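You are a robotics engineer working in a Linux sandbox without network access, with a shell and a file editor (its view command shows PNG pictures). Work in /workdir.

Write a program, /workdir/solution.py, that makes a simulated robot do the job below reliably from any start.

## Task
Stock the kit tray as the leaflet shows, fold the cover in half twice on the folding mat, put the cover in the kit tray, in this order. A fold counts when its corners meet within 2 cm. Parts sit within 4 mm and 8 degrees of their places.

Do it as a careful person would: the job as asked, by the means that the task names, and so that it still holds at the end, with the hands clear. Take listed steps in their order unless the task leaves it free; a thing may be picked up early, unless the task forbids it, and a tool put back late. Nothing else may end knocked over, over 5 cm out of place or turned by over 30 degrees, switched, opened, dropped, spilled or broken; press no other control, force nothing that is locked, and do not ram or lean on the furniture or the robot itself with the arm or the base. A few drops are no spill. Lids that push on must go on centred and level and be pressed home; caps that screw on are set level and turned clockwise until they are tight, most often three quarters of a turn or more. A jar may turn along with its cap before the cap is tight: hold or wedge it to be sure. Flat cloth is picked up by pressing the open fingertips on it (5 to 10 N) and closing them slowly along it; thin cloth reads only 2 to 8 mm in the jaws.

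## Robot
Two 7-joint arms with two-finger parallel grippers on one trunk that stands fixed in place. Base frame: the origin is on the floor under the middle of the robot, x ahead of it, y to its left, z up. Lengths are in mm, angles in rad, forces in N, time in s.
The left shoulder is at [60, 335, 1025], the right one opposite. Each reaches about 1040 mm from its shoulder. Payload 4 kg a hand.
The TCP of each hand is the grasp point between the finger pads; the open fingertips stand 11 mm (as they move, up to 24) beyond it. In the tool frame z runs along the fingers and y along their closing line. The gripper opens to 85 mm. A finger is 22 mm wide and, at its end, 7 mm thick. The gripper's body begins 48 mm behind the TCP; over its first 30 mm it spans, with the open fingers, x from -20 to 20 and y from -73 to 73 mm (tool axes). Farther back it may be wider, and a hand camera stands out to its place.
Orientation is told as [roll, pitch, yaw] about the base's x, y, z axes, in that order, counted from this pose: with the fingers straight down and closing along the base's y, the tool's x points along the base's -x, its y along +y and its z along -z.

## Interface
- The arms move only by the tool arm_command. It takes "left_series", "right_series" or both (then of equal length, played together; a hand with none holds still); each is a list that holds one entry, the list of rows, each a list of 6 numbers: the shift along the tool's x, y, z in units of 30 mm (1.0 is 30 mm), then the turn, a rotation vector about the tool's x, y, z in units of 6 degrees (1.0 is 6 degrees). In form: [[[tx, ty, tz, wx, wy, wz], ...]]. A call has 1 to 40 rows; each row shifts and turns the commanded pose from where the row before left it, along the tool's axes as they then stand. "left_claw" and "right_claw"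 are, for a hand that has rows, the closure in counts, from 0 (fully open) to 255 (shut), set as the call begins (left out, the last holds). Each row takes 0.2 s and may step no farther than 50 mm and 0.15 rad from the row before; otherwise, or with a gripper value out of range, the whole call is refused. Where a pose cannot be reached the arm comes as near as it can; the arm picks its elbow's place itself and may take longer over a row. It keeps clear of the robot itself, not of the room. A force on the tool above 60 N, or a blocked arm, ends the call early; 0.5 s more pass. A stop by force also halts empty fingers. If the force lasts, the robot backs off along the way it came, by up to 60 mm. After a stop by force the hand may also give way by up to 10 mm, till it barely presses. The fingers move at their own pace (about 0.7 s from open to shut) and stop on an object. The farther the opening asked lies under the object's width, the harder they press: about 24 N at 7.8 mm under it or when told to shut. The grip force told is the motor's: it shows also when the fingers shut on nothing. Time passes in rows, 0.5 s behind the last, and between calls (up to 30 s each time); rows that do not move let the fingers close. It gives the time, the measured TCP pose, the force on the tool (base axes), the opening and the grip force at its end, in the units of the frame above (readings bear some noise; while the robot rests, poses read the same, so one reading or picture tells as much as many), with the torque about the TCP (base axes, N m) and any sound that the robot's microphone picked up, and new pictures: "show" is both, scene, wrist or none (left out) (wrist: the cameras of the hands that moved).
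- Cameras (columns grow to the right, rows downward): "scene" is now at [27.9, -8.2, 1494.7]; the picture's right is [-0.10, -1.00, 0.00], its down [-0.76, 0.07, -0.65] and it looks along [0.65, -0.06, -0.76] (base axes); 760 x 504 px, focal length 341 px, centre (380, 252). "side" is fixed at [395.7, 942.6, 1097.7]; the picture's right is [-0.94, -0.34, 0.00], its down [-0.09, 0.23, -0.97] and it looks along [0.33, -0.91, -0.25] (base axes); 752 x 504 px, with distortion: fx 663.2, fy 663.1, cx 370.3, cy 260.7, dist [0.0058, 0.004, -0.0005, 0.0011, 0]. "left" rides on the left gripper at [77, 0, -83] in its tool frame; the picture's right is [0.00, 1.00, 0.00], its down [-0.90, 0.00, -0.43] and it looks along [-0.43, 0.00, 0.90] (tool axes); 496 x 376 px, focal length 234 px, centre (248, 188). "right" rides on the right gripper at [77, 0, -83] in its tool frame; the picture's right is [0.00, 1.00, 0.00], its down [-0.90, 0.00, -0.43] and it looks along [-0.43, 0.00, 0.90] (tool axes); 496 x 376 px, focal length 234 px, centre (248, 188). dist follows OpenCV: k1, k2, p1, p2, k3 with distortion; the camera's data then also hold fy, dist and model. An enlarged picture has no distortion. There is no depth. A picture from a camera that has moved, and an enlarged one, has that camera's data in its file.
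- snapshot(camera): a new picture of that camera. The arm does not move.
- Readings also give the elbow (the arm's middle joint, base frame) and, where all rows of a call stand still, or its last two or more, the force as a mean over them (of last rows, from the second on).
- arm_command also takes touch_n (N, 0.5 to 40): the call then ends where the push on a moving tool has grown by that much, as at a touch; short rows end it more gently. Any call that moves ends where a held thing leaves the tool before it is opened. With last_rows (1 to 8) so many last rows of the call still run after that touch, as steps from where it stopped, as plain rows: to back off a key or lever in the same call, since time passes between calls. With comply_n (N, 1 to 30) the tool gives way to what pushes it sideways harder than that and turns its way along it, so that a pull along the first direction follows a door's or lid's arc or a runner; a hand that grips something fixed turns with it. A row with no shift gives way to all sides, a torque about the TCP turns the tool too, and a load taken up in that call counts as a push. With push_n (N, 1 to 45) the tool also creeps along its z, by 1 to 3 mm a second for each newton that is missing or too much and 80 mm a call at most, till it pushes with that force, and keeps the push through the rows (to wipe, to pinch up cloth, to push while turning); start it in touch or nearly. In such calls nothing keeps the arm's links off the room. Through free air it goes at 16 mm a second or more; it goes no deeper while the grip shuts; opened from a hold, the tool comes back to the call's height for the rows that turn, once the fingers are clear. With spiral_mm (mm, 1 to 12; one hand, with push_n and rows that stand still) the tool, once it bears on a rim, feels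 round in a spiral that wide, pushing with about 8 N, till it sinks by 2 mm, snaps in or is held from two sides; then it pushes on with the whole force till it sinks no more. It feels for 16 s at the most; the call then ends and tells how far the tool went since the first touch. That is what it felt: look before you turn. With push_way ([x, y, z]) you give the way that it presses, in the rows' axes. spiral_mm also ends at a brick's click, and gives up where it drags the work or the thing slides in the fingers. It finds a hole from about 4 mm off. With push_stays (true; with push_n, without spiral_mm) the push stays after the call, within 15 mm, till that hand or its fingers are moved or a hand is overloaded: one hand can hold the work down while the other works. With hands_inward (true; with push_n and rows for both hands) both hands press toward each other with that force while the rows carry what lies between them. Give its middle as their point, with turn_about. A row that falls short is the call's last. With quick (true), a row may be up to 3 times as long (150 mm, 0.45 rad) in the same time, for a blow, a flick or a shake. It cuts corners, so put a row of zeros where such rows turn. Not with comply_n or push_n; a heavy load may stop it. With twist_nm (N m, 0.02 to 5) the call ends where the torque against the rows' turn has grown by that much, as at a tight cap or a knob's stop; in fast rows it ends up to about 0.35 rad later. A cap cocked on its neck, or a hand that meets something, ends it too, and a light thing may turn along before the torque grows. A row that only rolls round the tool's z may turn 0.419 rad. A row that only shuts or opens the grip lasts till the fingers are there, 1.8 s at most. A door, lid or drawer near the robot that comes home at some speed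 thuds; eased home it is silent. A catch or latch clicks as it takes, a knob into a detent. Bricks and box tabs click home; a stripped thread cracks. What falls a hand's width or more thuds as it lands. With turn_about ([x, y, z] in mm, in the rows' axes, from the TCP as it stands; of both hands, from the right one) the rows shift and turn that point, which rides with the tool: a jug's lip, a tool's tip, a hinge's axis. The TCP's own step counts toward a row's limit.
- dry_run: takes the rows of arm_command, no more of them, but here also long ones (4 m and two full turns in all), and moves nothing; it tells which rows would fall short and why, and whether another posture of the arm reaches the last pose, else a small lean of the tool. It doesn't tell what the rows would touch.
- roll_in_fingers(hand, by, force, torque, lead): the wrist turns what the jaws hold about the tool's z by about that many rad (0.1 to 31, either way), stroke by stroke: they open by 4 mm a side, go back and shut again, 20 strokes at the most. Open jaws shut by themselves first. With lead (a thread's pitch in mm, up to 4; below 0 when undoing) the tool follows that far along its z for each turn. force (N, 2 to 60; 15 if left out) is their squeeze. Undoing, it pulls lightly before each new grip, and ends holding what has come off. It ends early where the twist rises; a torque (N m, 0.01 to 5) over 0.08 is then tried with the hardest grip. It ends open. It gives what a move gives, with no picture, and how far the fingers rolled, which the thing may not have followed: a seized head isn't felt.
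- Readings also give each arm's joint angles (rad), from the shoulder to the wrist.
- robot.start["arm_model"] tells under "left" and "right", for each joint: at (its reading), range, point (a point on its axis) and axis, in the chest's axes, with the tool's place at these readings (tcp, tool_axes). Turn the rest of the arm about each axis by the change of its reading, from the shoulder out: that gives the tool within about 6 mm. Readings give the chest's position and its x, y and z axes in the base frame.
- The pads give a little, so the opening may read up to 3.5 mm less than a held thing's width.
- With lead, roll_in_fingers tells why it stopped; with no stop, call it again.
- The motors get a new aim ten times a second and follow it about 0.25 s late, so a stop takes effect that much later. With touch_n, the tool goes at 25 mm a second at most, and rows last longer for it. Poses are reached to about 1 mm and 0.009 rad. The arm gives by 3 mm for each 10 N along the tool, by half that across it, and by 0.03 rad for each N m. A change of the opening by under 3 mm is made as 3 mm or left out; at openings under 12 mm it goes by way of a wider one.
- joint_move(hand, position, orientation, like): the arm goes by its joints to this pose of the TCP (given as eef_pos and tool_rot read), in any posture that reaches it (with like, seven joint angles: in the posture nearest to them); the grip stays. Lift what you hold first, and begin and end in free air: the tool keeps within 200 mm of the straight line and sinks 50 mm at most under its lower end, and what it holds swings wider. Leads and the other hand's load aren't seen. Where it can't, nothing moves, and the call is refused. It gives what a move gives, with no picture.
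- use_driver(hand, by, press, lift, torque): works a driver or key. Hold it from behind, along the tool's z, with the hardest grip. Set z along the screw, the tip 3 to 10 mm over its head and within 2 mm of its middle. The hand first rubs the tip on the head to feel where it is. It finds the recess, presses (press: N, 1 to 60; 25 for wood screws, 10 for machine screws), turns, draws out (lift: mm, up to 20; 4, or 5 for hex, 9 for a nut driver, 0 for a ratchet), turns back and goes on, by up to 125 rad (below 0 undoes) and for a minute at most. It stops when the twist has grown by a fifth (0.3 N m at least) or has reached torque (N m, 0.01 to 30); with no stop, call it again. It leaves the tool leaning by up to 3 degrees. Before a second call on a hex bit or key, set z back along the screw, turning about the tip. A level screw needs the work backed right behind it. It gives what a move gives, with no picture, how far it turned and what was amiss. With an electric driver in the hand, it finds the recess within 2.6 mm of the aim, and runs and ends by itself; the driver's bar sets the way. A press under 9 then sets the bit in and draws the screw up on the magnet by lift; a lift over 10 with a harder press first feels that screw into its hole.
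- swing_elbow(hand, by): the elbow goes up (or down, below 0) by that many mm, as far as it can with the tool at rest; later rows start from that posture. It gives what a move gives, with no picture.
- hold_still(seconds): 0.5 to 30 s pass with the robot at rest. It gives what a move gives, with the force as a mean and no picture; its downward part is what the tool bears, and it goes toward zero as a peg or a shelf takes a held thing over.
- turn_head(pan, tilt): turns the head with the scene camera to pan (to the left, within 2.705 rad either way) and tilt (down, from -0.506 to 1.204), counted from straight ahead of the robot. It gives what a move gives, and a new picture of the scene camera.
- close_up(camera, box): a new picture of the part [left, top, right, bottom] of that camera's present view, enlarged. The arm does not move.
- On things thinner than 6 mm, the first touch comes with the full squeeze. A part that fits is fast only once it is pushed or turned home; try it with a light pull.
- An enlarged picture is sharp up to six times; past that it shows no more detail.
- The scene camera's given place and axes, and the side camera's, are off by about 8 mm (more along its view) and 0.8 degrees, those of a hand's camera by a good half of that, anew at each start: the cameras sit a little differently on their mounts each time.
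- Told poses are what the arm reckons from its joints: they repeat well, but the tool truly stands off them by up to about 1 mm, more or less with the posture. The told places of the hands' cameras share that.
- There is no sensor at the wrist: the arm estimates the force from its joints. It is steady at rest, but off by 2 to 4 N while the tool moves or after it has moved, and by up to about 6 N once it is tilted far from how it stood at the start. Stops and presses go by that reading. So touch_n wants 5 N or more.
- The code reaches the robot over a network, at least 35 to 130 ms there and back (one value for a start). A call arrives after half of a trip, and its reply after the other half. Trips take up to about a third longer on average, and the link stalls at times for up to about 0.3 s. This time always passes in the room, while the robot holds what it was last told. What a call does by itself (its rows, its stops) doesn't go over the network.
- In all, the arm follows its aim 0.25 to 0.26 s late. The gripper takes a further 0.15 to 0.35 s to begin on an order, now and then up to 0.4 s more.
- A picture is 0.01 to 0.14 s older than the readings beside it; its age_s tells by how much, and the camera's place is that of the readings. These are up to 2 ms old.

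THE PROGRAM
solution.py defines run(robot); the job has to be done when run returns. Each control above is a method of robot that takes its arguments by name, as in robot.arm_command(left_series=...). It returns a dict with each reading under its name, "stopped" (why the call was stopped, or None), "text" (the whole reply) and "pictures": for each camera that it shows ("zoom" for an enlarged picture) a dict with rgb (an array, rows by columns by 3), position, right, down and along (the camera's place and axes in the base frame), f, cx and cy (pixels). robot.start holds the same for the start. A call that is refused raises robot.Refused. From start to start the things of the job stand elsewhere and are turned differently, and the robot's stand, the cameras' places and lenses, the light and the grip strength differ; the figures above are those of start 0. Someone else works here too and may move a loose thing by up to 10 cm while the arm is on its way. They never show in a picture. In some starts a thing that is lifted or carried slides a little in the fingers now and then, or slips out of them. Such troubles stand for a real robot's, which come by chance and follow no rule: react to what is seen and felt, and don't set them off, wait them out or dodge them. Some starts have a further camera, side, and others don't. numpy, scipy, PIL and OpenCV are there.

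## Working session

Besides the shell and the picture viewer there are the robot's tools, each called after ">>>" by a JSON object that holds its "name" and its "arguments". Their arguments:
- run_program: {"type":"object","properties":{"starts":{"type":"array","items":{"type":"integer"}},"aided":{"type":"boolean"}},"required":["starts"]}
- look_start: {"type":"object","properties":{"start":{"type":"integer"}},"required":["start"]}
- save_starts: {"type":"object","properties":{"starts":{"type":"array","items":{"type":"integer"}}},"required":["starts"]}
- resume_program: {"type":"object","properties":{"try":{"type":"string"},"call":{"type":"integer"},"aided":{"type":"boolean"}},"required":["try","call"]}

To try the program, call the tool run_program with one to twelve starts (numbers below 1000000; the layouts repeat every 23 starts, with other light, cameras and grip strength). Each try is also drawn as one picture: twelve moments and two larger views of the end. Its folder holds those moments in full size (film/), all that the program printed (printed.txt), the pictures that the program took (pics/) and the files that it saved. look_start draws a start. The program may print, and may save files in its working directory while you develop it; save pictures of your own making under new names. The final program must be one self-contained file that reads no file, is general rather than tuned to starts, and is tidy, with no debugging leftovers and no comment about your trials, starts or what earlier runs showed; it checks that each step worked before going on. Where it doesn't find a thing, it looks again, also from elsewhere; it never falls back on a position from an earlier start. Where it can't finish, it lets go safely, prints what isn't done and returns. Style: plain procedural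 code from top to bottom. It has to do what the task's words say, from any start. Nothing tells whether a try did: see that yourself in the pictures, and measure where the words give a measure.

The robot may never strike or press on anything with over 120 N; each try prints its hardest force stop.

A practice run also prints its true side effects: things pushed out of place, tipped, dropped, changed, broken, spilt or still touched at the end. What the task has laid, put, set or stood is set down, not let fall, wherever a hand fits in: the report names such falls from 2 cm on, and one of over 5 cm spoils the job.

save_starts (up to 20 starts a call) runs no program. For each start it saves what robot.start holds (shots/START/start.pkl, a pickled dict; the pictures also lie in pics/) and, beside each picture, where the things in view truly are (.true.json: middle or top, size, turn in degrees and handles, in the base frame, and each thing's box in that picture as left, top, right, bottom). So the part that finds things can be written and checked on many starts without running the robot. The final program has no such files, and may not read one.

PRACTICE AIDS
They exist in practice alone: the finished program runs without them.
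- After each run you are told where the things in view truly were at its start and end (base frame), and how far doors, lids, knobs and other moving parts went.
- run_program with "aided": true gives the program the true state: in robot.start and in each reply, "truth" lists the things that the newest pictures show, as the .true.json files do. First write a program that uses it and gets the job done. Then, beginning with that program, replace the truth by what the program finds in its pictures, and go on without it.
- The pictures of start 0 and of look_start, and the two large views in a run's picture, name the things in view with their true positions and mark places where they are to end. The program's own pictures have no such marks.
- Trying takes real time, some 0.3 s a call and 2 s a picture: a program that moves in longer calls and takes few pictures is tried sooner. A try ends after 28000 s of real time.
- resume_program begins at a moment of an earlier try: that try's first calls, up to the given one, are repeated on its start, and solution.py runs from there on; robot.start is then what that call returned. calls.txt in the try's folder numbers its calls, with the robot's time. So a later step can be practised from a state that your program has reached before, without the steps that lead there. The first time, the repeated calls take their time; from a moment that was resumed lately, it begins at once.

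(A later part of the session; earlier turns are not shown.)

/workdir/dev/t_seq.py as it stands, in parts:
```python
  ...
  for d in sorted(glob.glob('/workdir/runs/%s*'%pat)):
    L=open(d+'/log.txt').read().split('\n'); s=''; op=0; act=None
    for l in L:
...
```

```bash
cd /workdir; cat dev/exp14.py; cat dev/fold.py
```

```text
def second_fold(robot, corners):
    """Lift the strip by the middles of its long sides, draw it up over the table's edge and steer its fold toward the tray."""
    length, along = COVER_SIZE[1], bearing(corners[2:].mean(0) - corners[:2].mean(0))
    near, far = vec(room["edge"] + 15, corners[[0, 3], 1].mean()), corners[1:3].mean(0) - vec(26, 0)
    if not move(robot, {"left": shifted(pinch_pose("left", far, along), z=length / 2 - 20)}, rest=2, grip={"left": PINCH}):
        return False
    picture = snap(robot, "left")
    offs = [middle_along(picture, place, along, length) for place in (near, far)]
    crease = ends_along(picture, far, 0, 60)[1]
    if None in offs or abs(crease - 26) > 20:
        return False
    far += (crease - 26, offs[1] + 2.7)
    if not (clamp_overhang(robot, near[1] + offs[0] + P['off']) and pinch_flat(robot, "left", pinch_pose("left", far, along))):
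        return False
    left, right, yaw = pinch_point("left"), pinch_point("right"), here("left")[3]
    (x, y, _), half, quarter = (left + right) / 2, (left - right)[0] / 2, np.pi / 2

    def carry(*route, step=15):
        goals = {"left": [], "right": []}
        for x, y, height, way, roll, *lean in route:
            goals["left"].append(held_at("left", vec(x, y) + half * heading(way), height, yaw + way))
            pose = np.r_[vec(x, y) - half * heading(way), mat_top() + height + 2, way - quarter - roll, (lean or [1.25])[0] * heading(way)]
            goals["right"].append(shifted(pose, *-tip_length(0) * axes(pose)[:, 2]))
        return all(pose is not None for pose in goals["left"]) and move(robot, goals, step=step) and all(map(grips_cloth, HANDS))

    edge, lane, high = room["edge"], min(room["mat"][1] + 90, 290), length / 2 + 14
    goal = room["tray"][0] + 9 - 0.3 * max(room["mat"][1] - 170, 0)
    for k, (roll, lean) in enumerate(P['variants']):
        bend = [(goal - 110 + 110 * np.sin(way), lane - 110 + 110 * np.cos(way), 14, quarter - way, roll, lean) for way in np.linspace(0, quarter, 7)]
        if k == 0:
            ok = carry((x, y, 20, 0, 0), (x + 30, y, 120, 0, 0), (x + 40, y, high, 0, 0), step=20)
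        else:
            ok = carry((goal - 20, room["mat"][1] - 180, 70, 0, P['variants'][k - 1][0] / 2, 1.0), (goal - 90, room["mat"][1] - 80, 160, 0, 0, 1.1), (x + 40, y, high, 0, 0), step=25)
        if not (ok and carry((x + 20, lane, high, quarter / 3, 0), (x - 30, lane, high, quarter * 2 / 3, 0), (edge - 52, lane, high, quarter, 0),
                      (edge - 52, lane, 70, quarter, 0), step=25)): return False
        DELTA('front')
        if not carry((edge + 23, lane, 35, quarter, roll / 2, lean), (edge + 83, lane, 16, quarter, roll, lean), bend[0]): return False
        DELTA('on')
        if not (carry(*bend[1:]) and carry((goal, room["mat"][1] - 218, 14, 0, roll, lean))): return False
        DELTA('laid %d off %g roll %g face %s' % (k, P['off'], roll, 'acw' if (_D['idx'][1] - _D['idx'][0]) % 4 == 1 else 'cw'))
        C(robot, 'laid')
    stay(robot, HANDS, 3, grip={"left": 30, "right": 14})
    poses = {hand: here(hand) for hand in HANDS}
    move(robot, {"left": [shifted(poses["left"], z=25), shifted(poses["left"], z=100)],
                 "right": [shifted(poses["right"], x=-30, z=10), shifted(poses["right"], x=-60, z=100)]}, step=12)
    return True


def run(robot):
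    robot = Spy(robot); begin(robot)
    seed = int(robot.start['pictures']['scene']['rgb'].astype(int).sum())
    rng = np.random.default_rng(seed)
    V = [(0, 1.0), (0.7, 1.0), (1.45, 1.25)]
    P.update(off=(-0.5, 9)[seed % 2], variants=[V[k] for k in rng.permutation(2)] + [V[2]] + [V[rng.integers(2)]], rounds=7, inset=55)
    survey(robot); room['parts'] = []
    try:
        park(robot); feel_edge(robot)
        room["scene"] = developed("scene", face_head(robot, room["mat"][:2] - vec(0, 100)))
        LOG('ROOM', {k: v for k, v in room.items() if k not in ('arm_model', 'scene')})
        corners = spread_cover(robot); C(robot, 'flat'); MARK(); TAG('fold 1')
        if not first_fold(robot, corners): return print('fold 1 failed')
        outline = see_cover(robot); C(robot, 'strip'); TAG('fold 2')
        if not second_fold(robot, corners_of(outline)): return print('fold 2 failed')
        outline = see_cover(robot); C(robot, 'packet'); DELTA('packet')
        see_corners(robot, 'left', packet_frame(corners_of(outline)))
    except RuntimeError as e:
        print('not done', e)


def lip_pose(x, y, z, jaws):
    """The right hand pointing at the table's edge, with the end of its lower pad at this height over the table."""
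    pose = vec(x, y, room["table"] + z, -np.pi / 2, CLAMP_LEAN, 0)
    pose[:3] += jaws / 2 * vec(np.cos(CLAMP_LEAN), 0, np.sin(CLAMP_LEAN)) - tip_length(jaws) * axes(pose)[:, 2]
    return pose


def come_to_edge(robot, x, y):
    route = [lip_pose(x - 20, max(y - 150, -30), 120, CLAMP), lip_pose(x - 10, y, 20, CLAMP), lip_pose(x, y, -26, CLAMP)]
    return move(robot, {"right": route}, grip={"right": CLAMP}, rest=1)


def feel_edge(robot):
    """Find the table's near edge by touching it until two touches agree."""
    near, y = room["mat"][0] - MAT_SIZE[0] / 2, max(room["mat"][1] - 100, 90)
    touches = [near - 50]
    come_to_edge(robot, near - 60, y)
    while len(touches) < 3 or abs(touches[-1] - touches[-2]) > 2.5:
        move(robot, {"right": lip_pose(touches[-1] - 10, y, -26, CLAMP)}, rest=1)
        if len(touches) > 7 or move(robot, {"right": lip_pose(near + 10, y, -26, CLAMP)}, step=4, touch_n=5):
            raise RuntimeError("the table's edge was not found")
        touches.append(here("right")[0] - lip_pose(0, y, -26, CLAMP)[0])
    room["edge"] = touches[-1]
    LOG('C edge', touches)
    move(robot, {"right": [lip_pose(near - 70, y, -26, CLAMP), lip_pose(near - 80, y - 50, 120, CLAMP), parked("right")]})


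def ends_along(picture, place, way, reach):
    """Where the cover begins and ends on the line through the place, counted along its bearing."""
    grid = lattice((-reach, -8), (reach + 0.1, 8.1), 0.5)
    run = grid[is_cover(plan_view(picture, local_to_base(np.r_[place, way], grid), mat_top() + 2)).mean(1) > 0.5, 0, 0]
    LOG('C along', place, round(way, 2), run[[0, -1]] if len(run) else None)
    return run[[0, -1]] if len(run) else vec(0, 0)


def middle_along(picture, place, way, length):
    first, last = ends_along(picture, place, way, length / 2 + 45)
    return (first + last) / 2 if abs(last - first - length) < 25 else None


def pinch_flat(robot, hand, pose, least=8):
    """Pinch up the top layer with both fingertips on the cloth."""
    for force in (least, least + 2):
        if not move(robot, {hand: [shifted(pose, z=30), shifted(pose, z=8)]}, grip={hand: PINCH}):
            return False
        if press_and_close(robot, hand, force):
            return True
        move(robot, {hand: shifted(here(hand), z=6)}, rest=2, grip={hand: PINCH})
    return False


def first_fold(robot, corners):
    """Lift the cover by the middles of its sides, so that it hangs in halves, and draw it up over the table's edge."""
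    depth = COVER_SIZE[0]
    across, ahead = unit(corners[2:].mean(0) - corners[:2].mean(0)), bearing(corners[1:3].mean(0) - corners[[0, 3]].mean(0))
    spots = {"left": corners[2:].mean(0) - 22 * across, "right": corners[:2].mean(0) + 22 * across}
    poses = {hand: pinch_pose(hand, spot, ahead) for hand, spot in spots.items()}
    if any(pose is None for pose in poses.values()):
        return False
    move(robot, {hand: shifted(pose, z=depth / 2 - 15) for hand, pose in poses.items()}, rest=2, grip={hand: PINCH for hand in HANDS})
    for hand, side in zip(HANDS, (1, -1)):
        off = middle_along(snap(robot, hand), spots[hand] - 14 * side * across, ahead, depth)
        if off is None:
            return False
        poses[hand][:2] += (off - 1) * heading(ahead)
    if not all(pinch_flat(robot, hand, pose) for hand, pose in poses.items()):
        return False
    points, yaws = {hand: pinch_point(hand)[:2] for hand in HANDS}, {hand: here(hand)[3] for hand in HANDS}
    width, high, end = norm(points["left"] - points["right"]), depth / 2 + 35, depth / 2 - 31

    def abreast(*route):
        return {hand: [(room["edge"] + x, room["mat"][1] + side * width / 2, height, yaws[hand] - ahead) for x, height in route]
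                for hand, side in zip(HANDS, (1, -1))}

    if not (carry_cloth(robot, {hand: [(*points[hand], height, yaws[hand]) for height in (100, high)] for hand in HANDS}, step=20)
            and carry_cloth(robot, abreast((-51, high), (-51, 110)), step=25)
            and carry_cloth(robot, abreast((39, 60), (end - 21, 24), (end, 12)), step=20)):
        return False
    stay(robot, HANDS, 3, grip={hand: 30 for hand in HANDS})
    carry_cloth(robot, abreast((end, 100)))
    return True


def clamp_overhang(robot, y):
    """Take both layers where they stand out over the table's edge: one finger under them, one over them."""
    x = room["edge"] - 1
    if not (come_to_edge(robot, x - 30, y)
            and move(robot, {"right": [lip_pose(x + dx, y, z, CLAMP) for dx, z in ((0, -26), (0, 9), (4, 11))]}, step=8)):
        return False
    for jaws in (40, 26, 13, 0):
        move(robot, {"right": lip_pose(x + 4, y, 11, jaws)}, grip={"right": jaws}, rest=1)
    stay(robot, ["right"], 1)
    return opening("right") > 1.6


def second_fold(robot, corners):
    """Lift the strip by the middles of its long sides, draw it up over the table's edge and steer its fold toward the tray."""
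    length, along = COVER_SIZE[1], bearing(corners[2:].mean(0) - corners[:2].mean(0))
    near, far = vec(room["edge"] + 15, corners[[0, 3], 1].mean()), corners[1:3].mean(0) - vec(26, 0)
    if not move(robot, {"left": shifted(pinch_pose("left", far, along), z=length / 2 - 20)}, rest=2, grip={"left": PINCH}):
        return False
    picture = snap(robot, "left")
    offs = [middle_along(picture, place, along, length) for place in (near, far)]
    crease = ends_along(picture, far, 0, 60)[1]
    if None in offs or abs(crease - 26) > 20:
        return False
    far += (crease - 26, offs[1] + 2.7)
    if not (clamp_overhang(robot, near[1] + offs[0] - 0.5) and pinch_flat(robot, "left", pinch_pose("left", far, along))):
        return False
    left, right, yaw = pinch_point("left"), pinch_point("right"), here("left")[3]
    (x, y, _), half, quarter = (left + right) / 2, (left - right)[0] / 2, np.pi / 2

    def carry(*route, step=15):
        goals = {"left": [], "right": []}
        for x, y, height, way, roll in route:
            goals["left"].append(held_at("left", vec(x, y) + half * heading(way), height, yaw + way))
            pose = np.r_[vec(x, y) - half * heading(way), mat_top() + height + 2, way - quarter - roll, 1.25 * heading(way)]
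            goals["right"].append(shifted(pose, *-tip_length(0) * axes(pose)[:, 2]))
        return all(pose is not None for pose in goals["left"]) and move(robot, goals, step=step) and all(map(grips_cloth, HANDS))

    edge, lane, high, roll = room["edge"], min(room["mat"][1] + 90, 290), length / 2 + 14, 1.45
    goal = room["tray"][0] + 9 - 0.3 * max(room["mat"][1] - 170, 0)
    bend = [(goal - 110 + 110 * np.sin(way), lane - 110 + 110 * np.cos(way), 14, quarter - way, roll) for way in np.linspace(0, quarter, 7)]
    if not (carry((x, y, 20, 0, 0), (x + 30, y, 120, 0, 0), (x + 40, y, high, 0, 0), step=20)
            and carry((x + 20, lane, high, quarter / 3, 0), (x - 30, lane, high, quarter * 2 / 3, 0), (edge - 52, lane, high, quarter, 0),
                      (edge - 52, lane, 70, quarter, 0), step=25)
            and carry((edge + 23, lane, 35, quarter, roll / 2), (edge + 83, lane, 16, quarter, roll), bend[0])
            and carry(*bend[1:])
            and carry((goal, room["mat"][1] - 218, 14, 0, roll))):
        return False
    stay(robot, HANDS, 3, grip={"left": 30, "right": 14})
    poses = {hand: here(hand) for hand in HANDS}
    move(robot, {"left": [shifted(poses["left"], z=25), shifted(poses["left"], z=100)],
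                 "right": [shifted(poses["right"], x=-30, z=10), shifted(poses["right"], x=-60, z=100)]}, step=12)
    return True


def packet_frame(corners):
    """The frame at the packet's loose corners: x along its open side, away from the robot, and y away from the last fold."""
    return np.r_[corners[3], bearing(corners[2:].mean(0) - corners[:2].mean(0)) - np.pi / 2]


def first_lines(view):
    """In each row of a plan view, the index at which the top layer ends: at a fine line or with the cloth."""
    shade = cv2.GaussianBlur(np.log(np.ascontiguousarray(view).sum(-1) + 10), (0, 0), 0.8, sigmaY=3)
    sharp = np.abs(shade - cv2.GaussianBlur(shade, (0, 1), 2))
    return np.argmax((sharp > 0.008 + 4 * np.median(sharp)) | ~is_cover(view), axis=1)


def corners_in(picture, frame):
    """In the packet's frame: the top layer's corner, and the corners of lower layers that stand out beyond it."""
    outline = cover_outline(picture, frame[:2] - 80, frame[:2] + 80)
    if outline is None:
        raise RuntimeError("the folded cover's corners were not found")
    outline = base_to_local(frame, outline)
    inward = outline @ (1, -1)
    tips = outline[(inward == minimum_filter1d(inward, 7, mode="wrap")) & (inward < inward.min() + 32)]
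    top = outer = outline[np.argmin(inward)]
    for _ in range(3):
        grid = lattice((top[0] + 4, outer[1] - 42), (top[0] + 28, outer[1] + 30), 0.4)
        y = outer[1] - 42 + 0.4 * np.median(first_lines(plan_view(picture, local_to_base(frame, grid), mat_top() + 1.5)))
        grid = lattice((outer[0] - 30, y - 18), (outer[0] + 28, y - 2), 0.4)[::-1].transpose(1, 0, 2)
        top = vec(outer[0] + 28 - 0.4 * np.median(first_lines(plan_view(picture, local_to_base(frame, grid), mat_top() + 1.5))), y)
    lower = tips[np.linalg.norm(tips - top, axis=1) > 5]
    return top, lower if len(lower) else tips


def see_corners(robot, hand, frame):
    """Look at the packet's loose corners from beyond them: the top one, its way to the lower ones, and their spread."""
    pose = np.r_[at_level(local_to_base(frame, (-40, 75)), mat_top() + 200), home_yaw(hand) + np.pi / 2 + frame[2], 0, 0]
    move(robot, {hand: shifted(pose, *-axes(pose) @ HAND_CAMERA)}, rest=2, grip={hand: 85})
    region = at_level(local_to_base(frame, lattice((-45, -85), (96, 46), 10)), mat_top())
    top, lower = corners_in(zoom_on(robot, hand, snap(robot, hand), region), frame)
    LOG('C view', '#%d' % _D['n'], True, hand, frame.tolist(), (-40, 75), 200, 0, _D.get('idx'))
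    way = (lower.min(0) + lower.max(0)) / 2 - top + (3.5, -6 if len(lower) == 1 else -4)
    LOG('C corners', top, lower.round().tolist(), 'way', way)
    DELTA('seen')
    return top, way, np.linalg.norm(lower[:, None] - lower, axis=-1).max()


def pull_top(robot, hand, frame, spot, way):
    """Pinch up the top layer at a spot of the packet's frame, and put it down again farther along this way."""
    pose = pinch_pose(hand, local_to_base(frame, spot), frame[2] + np.pi / 2)
    if pose is not None and move(robot, {hand: shifted(pose, z=80)}, grip={hand: PINCH}) and pinch_flat(robot, hand, pose, 6.5):
        DELTA('top pinch %.1f' % opening(hand))
        one_layer = opening(hand) < 4
        lifted, shift = shifted(here(hand), z=12), local_to_base(frame, way * one_layer + (0, 2)) - frame[:2]
        move(robot, {hand: [lifted, shifted(lifted, *shift), shifted(lifted, *shift, -6)]}, step=6, rest=1)
    stay(robot, [hand], 3, grip={hand: 30})
    move(robot, {hand: shifted(here(hand), z=90)}, step=20)


def match_corners(robot, hand, corners, lead=None):
    """Draw the top layer's corner onto the lower ones; true if all the corners that show then meet.

    With a lead, the corner is drawn that much farther, and a packet whose lower layers do not match is left alone.
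    """
    frame = packet_frame(corners)
    for attempt in range(3):
        top, way, spread = see_corners(robot, hand, frame)
        if lead is not None and (spread > 18 or way[0] < -13 - 9 * attempt):
            return False
        if norm(way) < 8 + 2 * attempt or attempt == 2:
            break
        pull_top(robot, hand, frame, top + (45, -P['inset']), way + (0, lead or 0))
    return spread < 20 and norm(way) < 12


def pinch_fold(robot, corners, inset):
    """Pinch along the middle of the last fold, which gathers all layers."""
    frame, fold = packet_frame(corners), vec(corners[:, 0].mean(), corners[:2, 1].mean())
    inward = heading(frame[2] + np.pi / 2)
    poses = [pinch_pose("right", fold + inset * inward, frame[2] - change) for change in np.arange(0, 0.8, 0.05)]
    pose = next((pose for pose in poses if pose is not None and norm(pose[4:]) < 0.55), None)
    if pose is None or not move(robot, {"right": shifted(pose, z=90)}, rest=2, grip={"right": PINCH}):
        return False
    pose = shifted(pose, *inward * ends_along(snap(robot, "right"), fold, bearing(inward), 40)[0])
    move(robot, {"right": shifted(pose, z=40)})
    move(robot, {"right": shifted(pose, z=10)}, step=5, touch_n=7)
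    return press_and_close(robot, "right")


def draw_into_bay(robot):
    """Draw the packet, held low by its fold, over the rim into the tray's large bay."""
    rim, start = TRAY_SIZE[1] / 2, here("right")
    x, y = base_to_local(room["tray"], pinch_point("right"))
    stations = [(0.25, rim + 65, 34), (0.2, rim + 35, 42), (0.1, rim - 30, 42), (0, rim - 110, 25), (0, -62, 16), (0, -82, 14)]
    route = [(*local_to_base(room["tray"], (BAY - 4 + over * (BAY - 4 - x), along)), height, start[3])
             for over, along, height in stations if along < max(y - 25, -70)]
    if move(robot, {"right": shifted(start, z=12)}, step=8):
        carry_cloth(robot, {"right": route}, step=15)


def see_packet(robot):
    """The cover's outline anywhere between the mat and the tray, seen from the right hand, or None."""
    move(robot, {"right": over_tray(-90, 100, 330, -np.pi, 0.3)}, rest=2, grip={"right": 85})
    picture = blacked(snap(robot, "right"), [middle + solid(kind, (-2, 0)) for kind, middle in known_parts()])
    return cover_outline(picture, room["tray"][:2] - 220, room["mat"][:2] + MAT_SIZE / 2)


def is_rectangle(outline, size):
    corners = corners_of(outline)
    excess = sides_of(corners).reshape(2, 2) - size
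    LOG('C quad', corners.astype(int).tolist(), excess.ravel(), 'ragged %.1f' % raggedness(outline, corners))
    return raggedness(outline, corners) < 35 and np.abs(excess).max() < 30


def stow_cover(robot, corners):
    """Bring the packet into the tray; gives its corners there, or None if it has come apart on the way."""
    bay = np.r_[local_to_base(room["tray"], (BAY, 0)), room["tray"][2]]
    for attempt in range(6):
        TAG('stow', attempt)
        if pinch_fold(robot, corners, 9 + 3 * (attempt % 3)):
            DELTA('pinched')
            draw_into_bay(robot)
        stay(robot, ["right"], 3, grip={"right": 26 if grips_cloth("right") else PINCH})
        rise(robot, 150)
        outline = see_packet(robot)
        DELTA('end')
        C(robot, 'end', 'none')
        if outline is None:
            break
        LOG('C bay', outside(bay, BAY_SIZE, outline).max())
        corners = corners_of(outline)
        if not is_rectangle(outline, COVER_SIZE / 2):
            return None
        if outside(bay, BAY_SIZE, outline).max() < 6:
            return corners
    raise RuntimeError("the folded cover could not be put into the tray")


def fold_cover(robot, strict):
    """Spread the cover and fold it twice; gives the packet's corners, or None if it has to be done again."""
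    corners = spread_cover(robot)
    C(robot, 'flat')
    MARK()
    TAG('fold 1')
    if not first_fold(robot, corners):
        return None
    outline = see_cover(robot)
    C(robot, 'strip')
    TAG('fold 2')
    if not (is_rectangle(outline, COVER_SIZE / (2, 1)) and second_fold(robot, corners_of(outline))):
        return None
    outline = see_cover(robot)
    C(robot, 'packet')
    TAG('match')
    if not (is_rectangle(outline, COVER_SIZE / 2) and (match_corners(robot, "left", corners_of(outline), 4) or not strict)):
        return None
    outline = see_cover(robot)
    C(robot, 'tidy')
    return corners_of(outline) if is_rectangle(outline, COVER_SIZE / 2) else None


def pack_cover(robot):
    park(robot)
    feel_edge(robot)
    room["scene"] = developed("scene", face_head(robot, room["mat"][:2] - vec(0, 100)))
    LOG('ROOM', {k: v for k, v in room.items() if k not in ('arm_model', 'scene')})
    for attempt in range(6):
        corners = fold_cover(robot, attempt < 4)
        corners = None if corners is None else stow_cover(robot, corners)
        if corners is not None:
            if not match_corners(robot, "right", corners):
                print("Not done as asked: the cover lies in the tray, but its corners seem not to meet.")
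            return
        LOG('C again')
        give_up_hold(robot)
    raise RuntimeError("the cover could not be folded")
```

```bash
cd /workdir; cat dev/dbg.py; grep -E "^C (strip|flat|along)" runs/052_start*/log.txt | sed 's/runs\/052_//; s/\/log.txt//' | cut -c1-220; cat dev/mk.sh; wc -l dev/head.py dev/motion.py dev/vision.py dev/survey.py dev/stock.py dev/rescue.py dev/cloth.py dev/fold.py dev/exp13.py; cat dev/exp13.py
```

```text
import time as _time, pickle as _pickle, json as _json
np.set_printoptions(precision=2, suppress=True, linewidth=220)
_D = {'n': 0, 'truth': {}}
def LOG(*a):
    with open('log.txt', 'a') as f: print(*a, file=f)
def cover():
    return _D['truth'].get('cover')
class Spy:
    def __init__(s, robot):
        s._r = robot; s.start = robot.start; s.Refused = robot.Refused
        for t in robot.start.get('truth') or []: _D['truth'][t['name']] = t
    def __getattr__(s, name):
        def call(**kw):
            _D['n'] += 1
            r = getattr(s._r, name)(**kw)
            hs = [h for h in ('left', 'right') if h + '_series' in kw or kw.get('hand') == h]
            o = {k: (round(v, 2) if isinstance(v, float) else v) for k, v in kw.items() if not k.endswith('_series') and k != 'push_way'}
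            n = [len(kw[k][0]) for k in kw if k.endswith('_series')][:1]
            (hs or name == 'close_up') and LOG('#%d' % _D['n'], r.get('t', ''), name[:5], *n, *['%s=%s' % a for a in o.items()], *['|%s %s r%s F%s w%s e%d' % (h[0], r[h + '_eef_pos'], np.round(r[h + '_tool_rot'], 2).tolist(), r[h + '_force'], r[h + '_gripper_width'], r[h + '_elbow'][1]) for h in hs if h + '_eef_pos' in r])
            if hs:
                for l in r['text'].split('\n'):
                    if not l.startswith(('t:', 'left_', 'right_', 'chest', 'head', 'left joints', 'right joints')): LOG('   !', l)
            for t in r.get('truth') or []: _D['truth'][t['name']] = t
            _D['all'] = r.get('truth')
            if room.get('held') and r.get('truth'):
                pl, fr = measured('right')
                for t in r['truth']:
                    if t['name'].endswith(room['held']['kind']) and norm(np.array(t['centre']) - pl) < 70: LOG('      inhand', fr.T @ (np.array(t['centre']) - pl), t['centre'], 'tilt', t.get('tilt'))
            c = cover()
            if c and c['own_corners'] != _D.get('lastc'):
                _D['lastc'] = c['own_corners']
                LOG('      cover', np.array(c['own_corners']).astype(int).tolist(), c['lies_open'], c['top_z'])
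            if r.get('pictures'):
                with open('calls.jsonl', 'a') as f:
                    print(_json.dumps({'n': _D['n'], 'cams': list(r['pictures']), 'truth': r.get('truth'), 'tag': _D.get('tag'), 'now': {k: v for k, v in {**now, **r}.items() if k.startswith(('left_', 'right_'))}}), file=f)
            return r
        return call
def TAG(*a):
    _D['tag'] = ' '.join(map(str, a)); LOG('==', *a)
def SHOW(robot, *hands):
    for h in hands: robot.snapshot(camera=h)
P = dict(inset=26, left=0.5, right=-4, slack=0, up=2, roll=1.45, bite=57, lay=('low', 0))
def C(robot, tag, *cams):
    for c in cams:
        if c == 't': zoom_on(robot, 'scene', room['scene'], at_level([room['tray'][:2] + d for d in ((-130, -170), (-130, 400), (180, 400), (180, -170))], 742))
        elif c != 'none': SHOW(robot, c)
    if not cams: zoom_on(robot, 'scene', room['scene'], at_level([room['mat'][:2] + d for d in ((-300, -330), (-300, 260), (220, 260), (220, -330))], 742))
    if not cover(): return True
    o = np.array(cover()['own_corners'])
    D = np.linalg.norm(o[:, None] - o, axis=-1)[np.triu_indices(4, 1)]
    LOG('C', tag, '#%d' % _D['n'], round(opening('left'), 1), round(opening('right'), 1), o.astype(int).tolist(), np.sort(D).astype(int).tolist())
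    return True

def MARK():
    if cover():
        o = np.array(cover()['own_corners']); _D['idx'] = [int(np.argmax((o - o.mean(0))[:, :2] @ w)) for w in ((-1, -1), (1, -1), (1, 1), (-1, 1))]
def DELTA(tag):
    if cover() and 'idx' in _D:
        o = np.array(cover()['own_corners'])[_D['idx']]
        LOG('C delta', tag, 'w%.1f' % opening('right'), '%d,%d' % tuple(o[0, :2]), *['%d,%d,%d' % tuple(p - o[0]) for p in o[1:]], 'gap %.0f' % np.linalg.norm(o[:, None] - o, axis=-1).max())
start112:C flat #86 36.4 35.6 [[874, 16, 755], [877, 420, 743], [521, 415, 743], [541, -1, 741]] [333, 356, 404, 416, 532, 538]
start112:C along [694.43 383.37] 0.04 [-174.5  185.5]
start112:C along [708.4   46.33] 0.04 [-172.5  175.5]
start112:C strip #104 36.4 35.6 [[487, 78, 726], [476, 494, 737], [474, 494, 738], [484, 80, 730]] [2, 5, 414, 414, 416, 416]
start112:C along [504.1  288.07] 1.56 [-210.5  208.5]
start112:C along [616.94 287.23] 1.56 [-207.  207.]
start112:C along [616.94 287.23] 0 [-60.  27.]
start113:C flat #87 35.9 35.9 [[527, 432, 743], [535, 22, 741], [859, 12, 753], [882, 414, 750]] [324, 355, 402, 410, 523, 535]
start113:C along [702.72 388.35] -0.01 [-178.  177.]
start113:C along [696.93  51.71] -0.01 [-173.  172.]
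start113:C strip #105 35.6 35.9 [[476, 492, 730], [500, 84, 744], [485, 77, 726], [478, 492, 730]] [2, 24, 408, 408, 415, 415]
start113:C along [503.8 285.3] 1.56 [-214.5  207.5]
start113:C along [618.54 285.07] 1.56 [-208.   209.5]
start113:C along [618.54 285.07] 0 [-60.   27.5]
start114:C flat #87 36.3 36.1 [[879, 411, 743], [879, 17, 748], [530, -8, 746], [522, 409, 743]] [349, 357, 394, 417, 530, 545]
start114:C along [692.83 373.31] 0.04 [-172.5  180. ]
start114:C along [700.12  38.99] 0.04 [-170.5  184.5]
start114:C strip #105 36.3 36.1 [[475, 449, 733], [478, 43, 733], [471, 31, 740], [475, 446, 735]] [3, 15, 403, 406, 415, 418]
start114:C along [503.9  240.23] 1.59 [-209.   207.5]
start114:C along [616.98 241.45] 1.59 [-206.  206.]
start114:C along [616.98 241.45] 0 [-60.   22.5]
start115:C flat #69 36.0 36.0 [[870, 367, 746], [868, -31, 760], [521, -52, 743], [521, 364, 750]] [348, 349, 398, 416, 525, 545]
start115:C along [687.89 328.04] 0.01 [-171.5  185.5]
start115:C along [692.24  -9.31] 0.01 [-172.  185.]
start115:C strip #87 36.4 36.4 [[476, 402, 730], [481, -12, 730], [472, -17, 734], [472, 399, 745]] [11, 15, 411, 414, 416, 419]
start115:C along [504.3 194.1] 1.58 [-209.5  209.5]
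start115:C along [616.18 193.92] 1.58 [-208.  206.]
start115:C along [616.18 193.92] 0 [-60.  19.]
start116:C flat #123 36.3 36.3 [[524, 325, 750], [530, -83, 760], [871, -87, 759], [865, 317, 756]] [341, 341, 404, 408, 521, 538]
start116:C along [692.88 284.53] -0.01 [-171.  181.]
start116:C along [700.41 -51.52] -0.01 [-179.  181.]
start116:C strip #141 36.3 36.3 [[470, 349, 740], [475, -54, 760], [480, -69, 731], [484, 346, 728]] [18, 33, 401, 403, 415, 418]
start116:C along [503.7  140.51] 1.55 [-209.5  208.5]
start116:C along [619.52 142.37] 1.55 [-208.  204.]
start116:C along [619.52 142.37] 0 [-60.  21.]
start117:C flat #105 36.3 36.3 [[524, 367, 750], [539, -47, 753], [869, -41, 760], [878, 362, 749]] [330, 354, 403, 414, 531, 534]
start117:C along [700.54 330.36] 0.01 [-176.5  176. ]
start117:C along [707.29  -7.05] 0.01 [-174.  169.]
start117:C strip #123 35.7 36.3 [[472, 397, 738], [475, -14, 752], [484, -20, 726], [476, 394, 732]] [7, 28, 408, 411, 414, 417]
start117:C along [504.2  189.12] 1.56 [-208.   207.5]
start117:C along [617.84 190.49] 1.56 [-209.  207.]
start117:C along [617.84 190.49] 0 [-60.   26.5]
start118:C flat #86 36.0 36.4 [[523, 373, 743], [526, -43, 745], [870, -39, 756], [877, 363, 743]] [344, 354, 402, 416, 536, 538]
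start118:C along [695.73 333.91] 0.0 [-175.   183.5]
start118:C along [696.94  -0.14] 0.0 [-171.5  182.5]
start118:C strip #104 36.4 36.4 [[478, 399, 735], [477, -14, 738], [481, -20, 738], [478, 395, 735]] [4, 7, 409, 413, 415, 419]
start118:C along [504.4  191.37] 1.58 [-209.  209.]
start118:C along [623.43 194.7 ] 1.58 [-207.  203.]
start118:C along [623.43 194.7 ] 0 [-60.  20.]
start119:C flat #86 36.5 36.5 [[872, 357, 755], [877, -48, 743], [523, -50, 743], [523, 362, 751]] [349, 354, 405, 412, 536, 541]
start119:C along [695.76 325.27] -0.01 [-176.  181.]
start119:C along [697.68 -13.59] -0.01 [-177.   183.5]
start119:C strip #104 35.5 35.5 [[482, 402, 727], [477, -14, 731], [477, -13, 732], [471, 397, 751]] [1, 26, 410, 411, 415, 416]
start119:C along [504.3  194.61] 1.58 [-210.   209.5]
start119:C along [616.76 194.33] 1.58 [-208.5  207. ]
start119:C along [616.76 194.33] 0 [-60.  25.]
start120:C flat #86 36.7 36.5 [[873, 355, 743], [861, -37, 760], [523, -62, 743], [530, 347, 743]] [339, 343, 392, 409, 507, 544]
start120:C along [687.81 318.74] 0.03 [-172.   178.5]
start120:C along [692.71 -15.42] 0.03 [-171.  185.]
start120:C strip #104 35.9 36.5 [[470, 397, 732], [482, -16, 736], [484, -27, 742], [479, 380, 740]] [12, 20, 396, 407, 413, 424]
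start120:C along [503.8  184.74] 1.59 [-211.   210.5]
start120:C along [613.43 189.07] 1.59 [-208.   205.5]
start120:C along [613.43 189.07] 0 [-60.  25.]
start121:C flat #69 36.4 35.9 [[868, 367, 756], [868, -28, 753], [522, -45, 748], [521, 372, 746]] [346, 347, 395, 417, 529, 538]
start121:C along [698.48 331.47] -0.01 [-177.5  179. ]
start121:C along [691.6  -7.3] -0.01 [-172.  187.]
start121:C strip #87 35.9 36.4 [[480, 403, 733], [478, -3, 747], [471, -15, 750], [472, 401, 743]] [12, 14, 404, 406, 416, 418]
start121:C along [504.1  192.86] 1.56 [-210.  209.]
start121:C along [619.2  192.23] 1.56 [-209.5  207.5]
start121:C along [619.2  192.23] 0 [-60.   25.5]
start123:C flat #68 35.8 36.5 [[520, 400, 744], [540, -11, 743], [875, 0, 758], [856, 408, 756]] [335, 336, 408, 411, 524, 534]
start123:C along [694.78 364.65] 0.04 [-176.5  179.5]
start123:C along [706.74  28.8 ] 0.04 [-175.5  175.5]
start123:C strip #86 36.5 35.5 [[472, 449, 740], [477, 39, 736], [482, 33, 720], [487, 450, 726]] [17, 20, 410, 411, 416, 417]
start123:C along [503.9  240.69] 1.56 [-212.  208.]
start123:C along [612.79 237.72] 1.56 [-208.5  208.5]
start123:C along [612.79 237.72] 0 [-60.   26.5]
start124:C flat #124 36.4 35.6 [[521, 423, 743], [503, 16, 741], [856, -5, 741], [863, 401, 758]] [343, 353, 406, 407, 527, 543]
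start124:C along [695.26 376.02] -0.05 [-178.5  178. ]
start124:C along [674.33  41.67] -0.05 [-170.5  187. ]
start124:C strip #142 36.4 36.4 [[474, 495, 735], [479, 91, 738], [477, 78, 739], [481, 496, 729]] [9, 13, 404, 405, 417, 418]
start124:C along [503.2  288.53] 1.56 [-209.   207.5]
start124:C along [617.8  290.25] 1.56 [-206.   205.5]
start124:C along [617.8  290.25] 0 [-60.   26.5]
#!/bin/bash
cd /workdir; cat "$@" > solution.py; python3 -m py_compile solution.py; date
   41 dev/head.py
  185 dev/motion.py
  342 dev/vision.py
   72 dev/survey.py
  239 dev/stock.py
  234 dev/rescue.py
  362 dev/cloth.py
  311 dev/fold.py
   26 dev/exp13.py
 1812 total


def stand_down(robot):
    """Let go of whatever is still held, and take the hands clear."""
    if room["held"]:
        empty_hand(robot)
    give_up_hold(robot)
    park(robot)


def run(robot):
    robot = Spy(robot)
    P['inset'] = (55, 78)[int(robot.start['left_eef_pos'][0] * 10 + robot.start['pictures']['scene']['rgb'].sum()) % 2]; LOG('C inset', P['inset'])
    begin(robot)
    steps = [(survey, "finding the things"), (stock_tray, "stocking the kit tray"), (pack_cover, "folding the cover and putting it in the tray")]
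    for index, (step, _) in enumerate(steps):
        try:
            step(robot)
            LOG('ROOM', {k: v for k, v in room.items() if k not in ('arm_model', 'scene')})
        except (RuntimeError, robot.Refused) as trouble:
            LOG('C not done', trouble)
            print("Not done: %s; %s." % (", ".join(name for _, name in steps[index:]), trouble))
            break
    if "mat" in room:
        stand_down(robot)
    C(robot, 'final', 'none')
```

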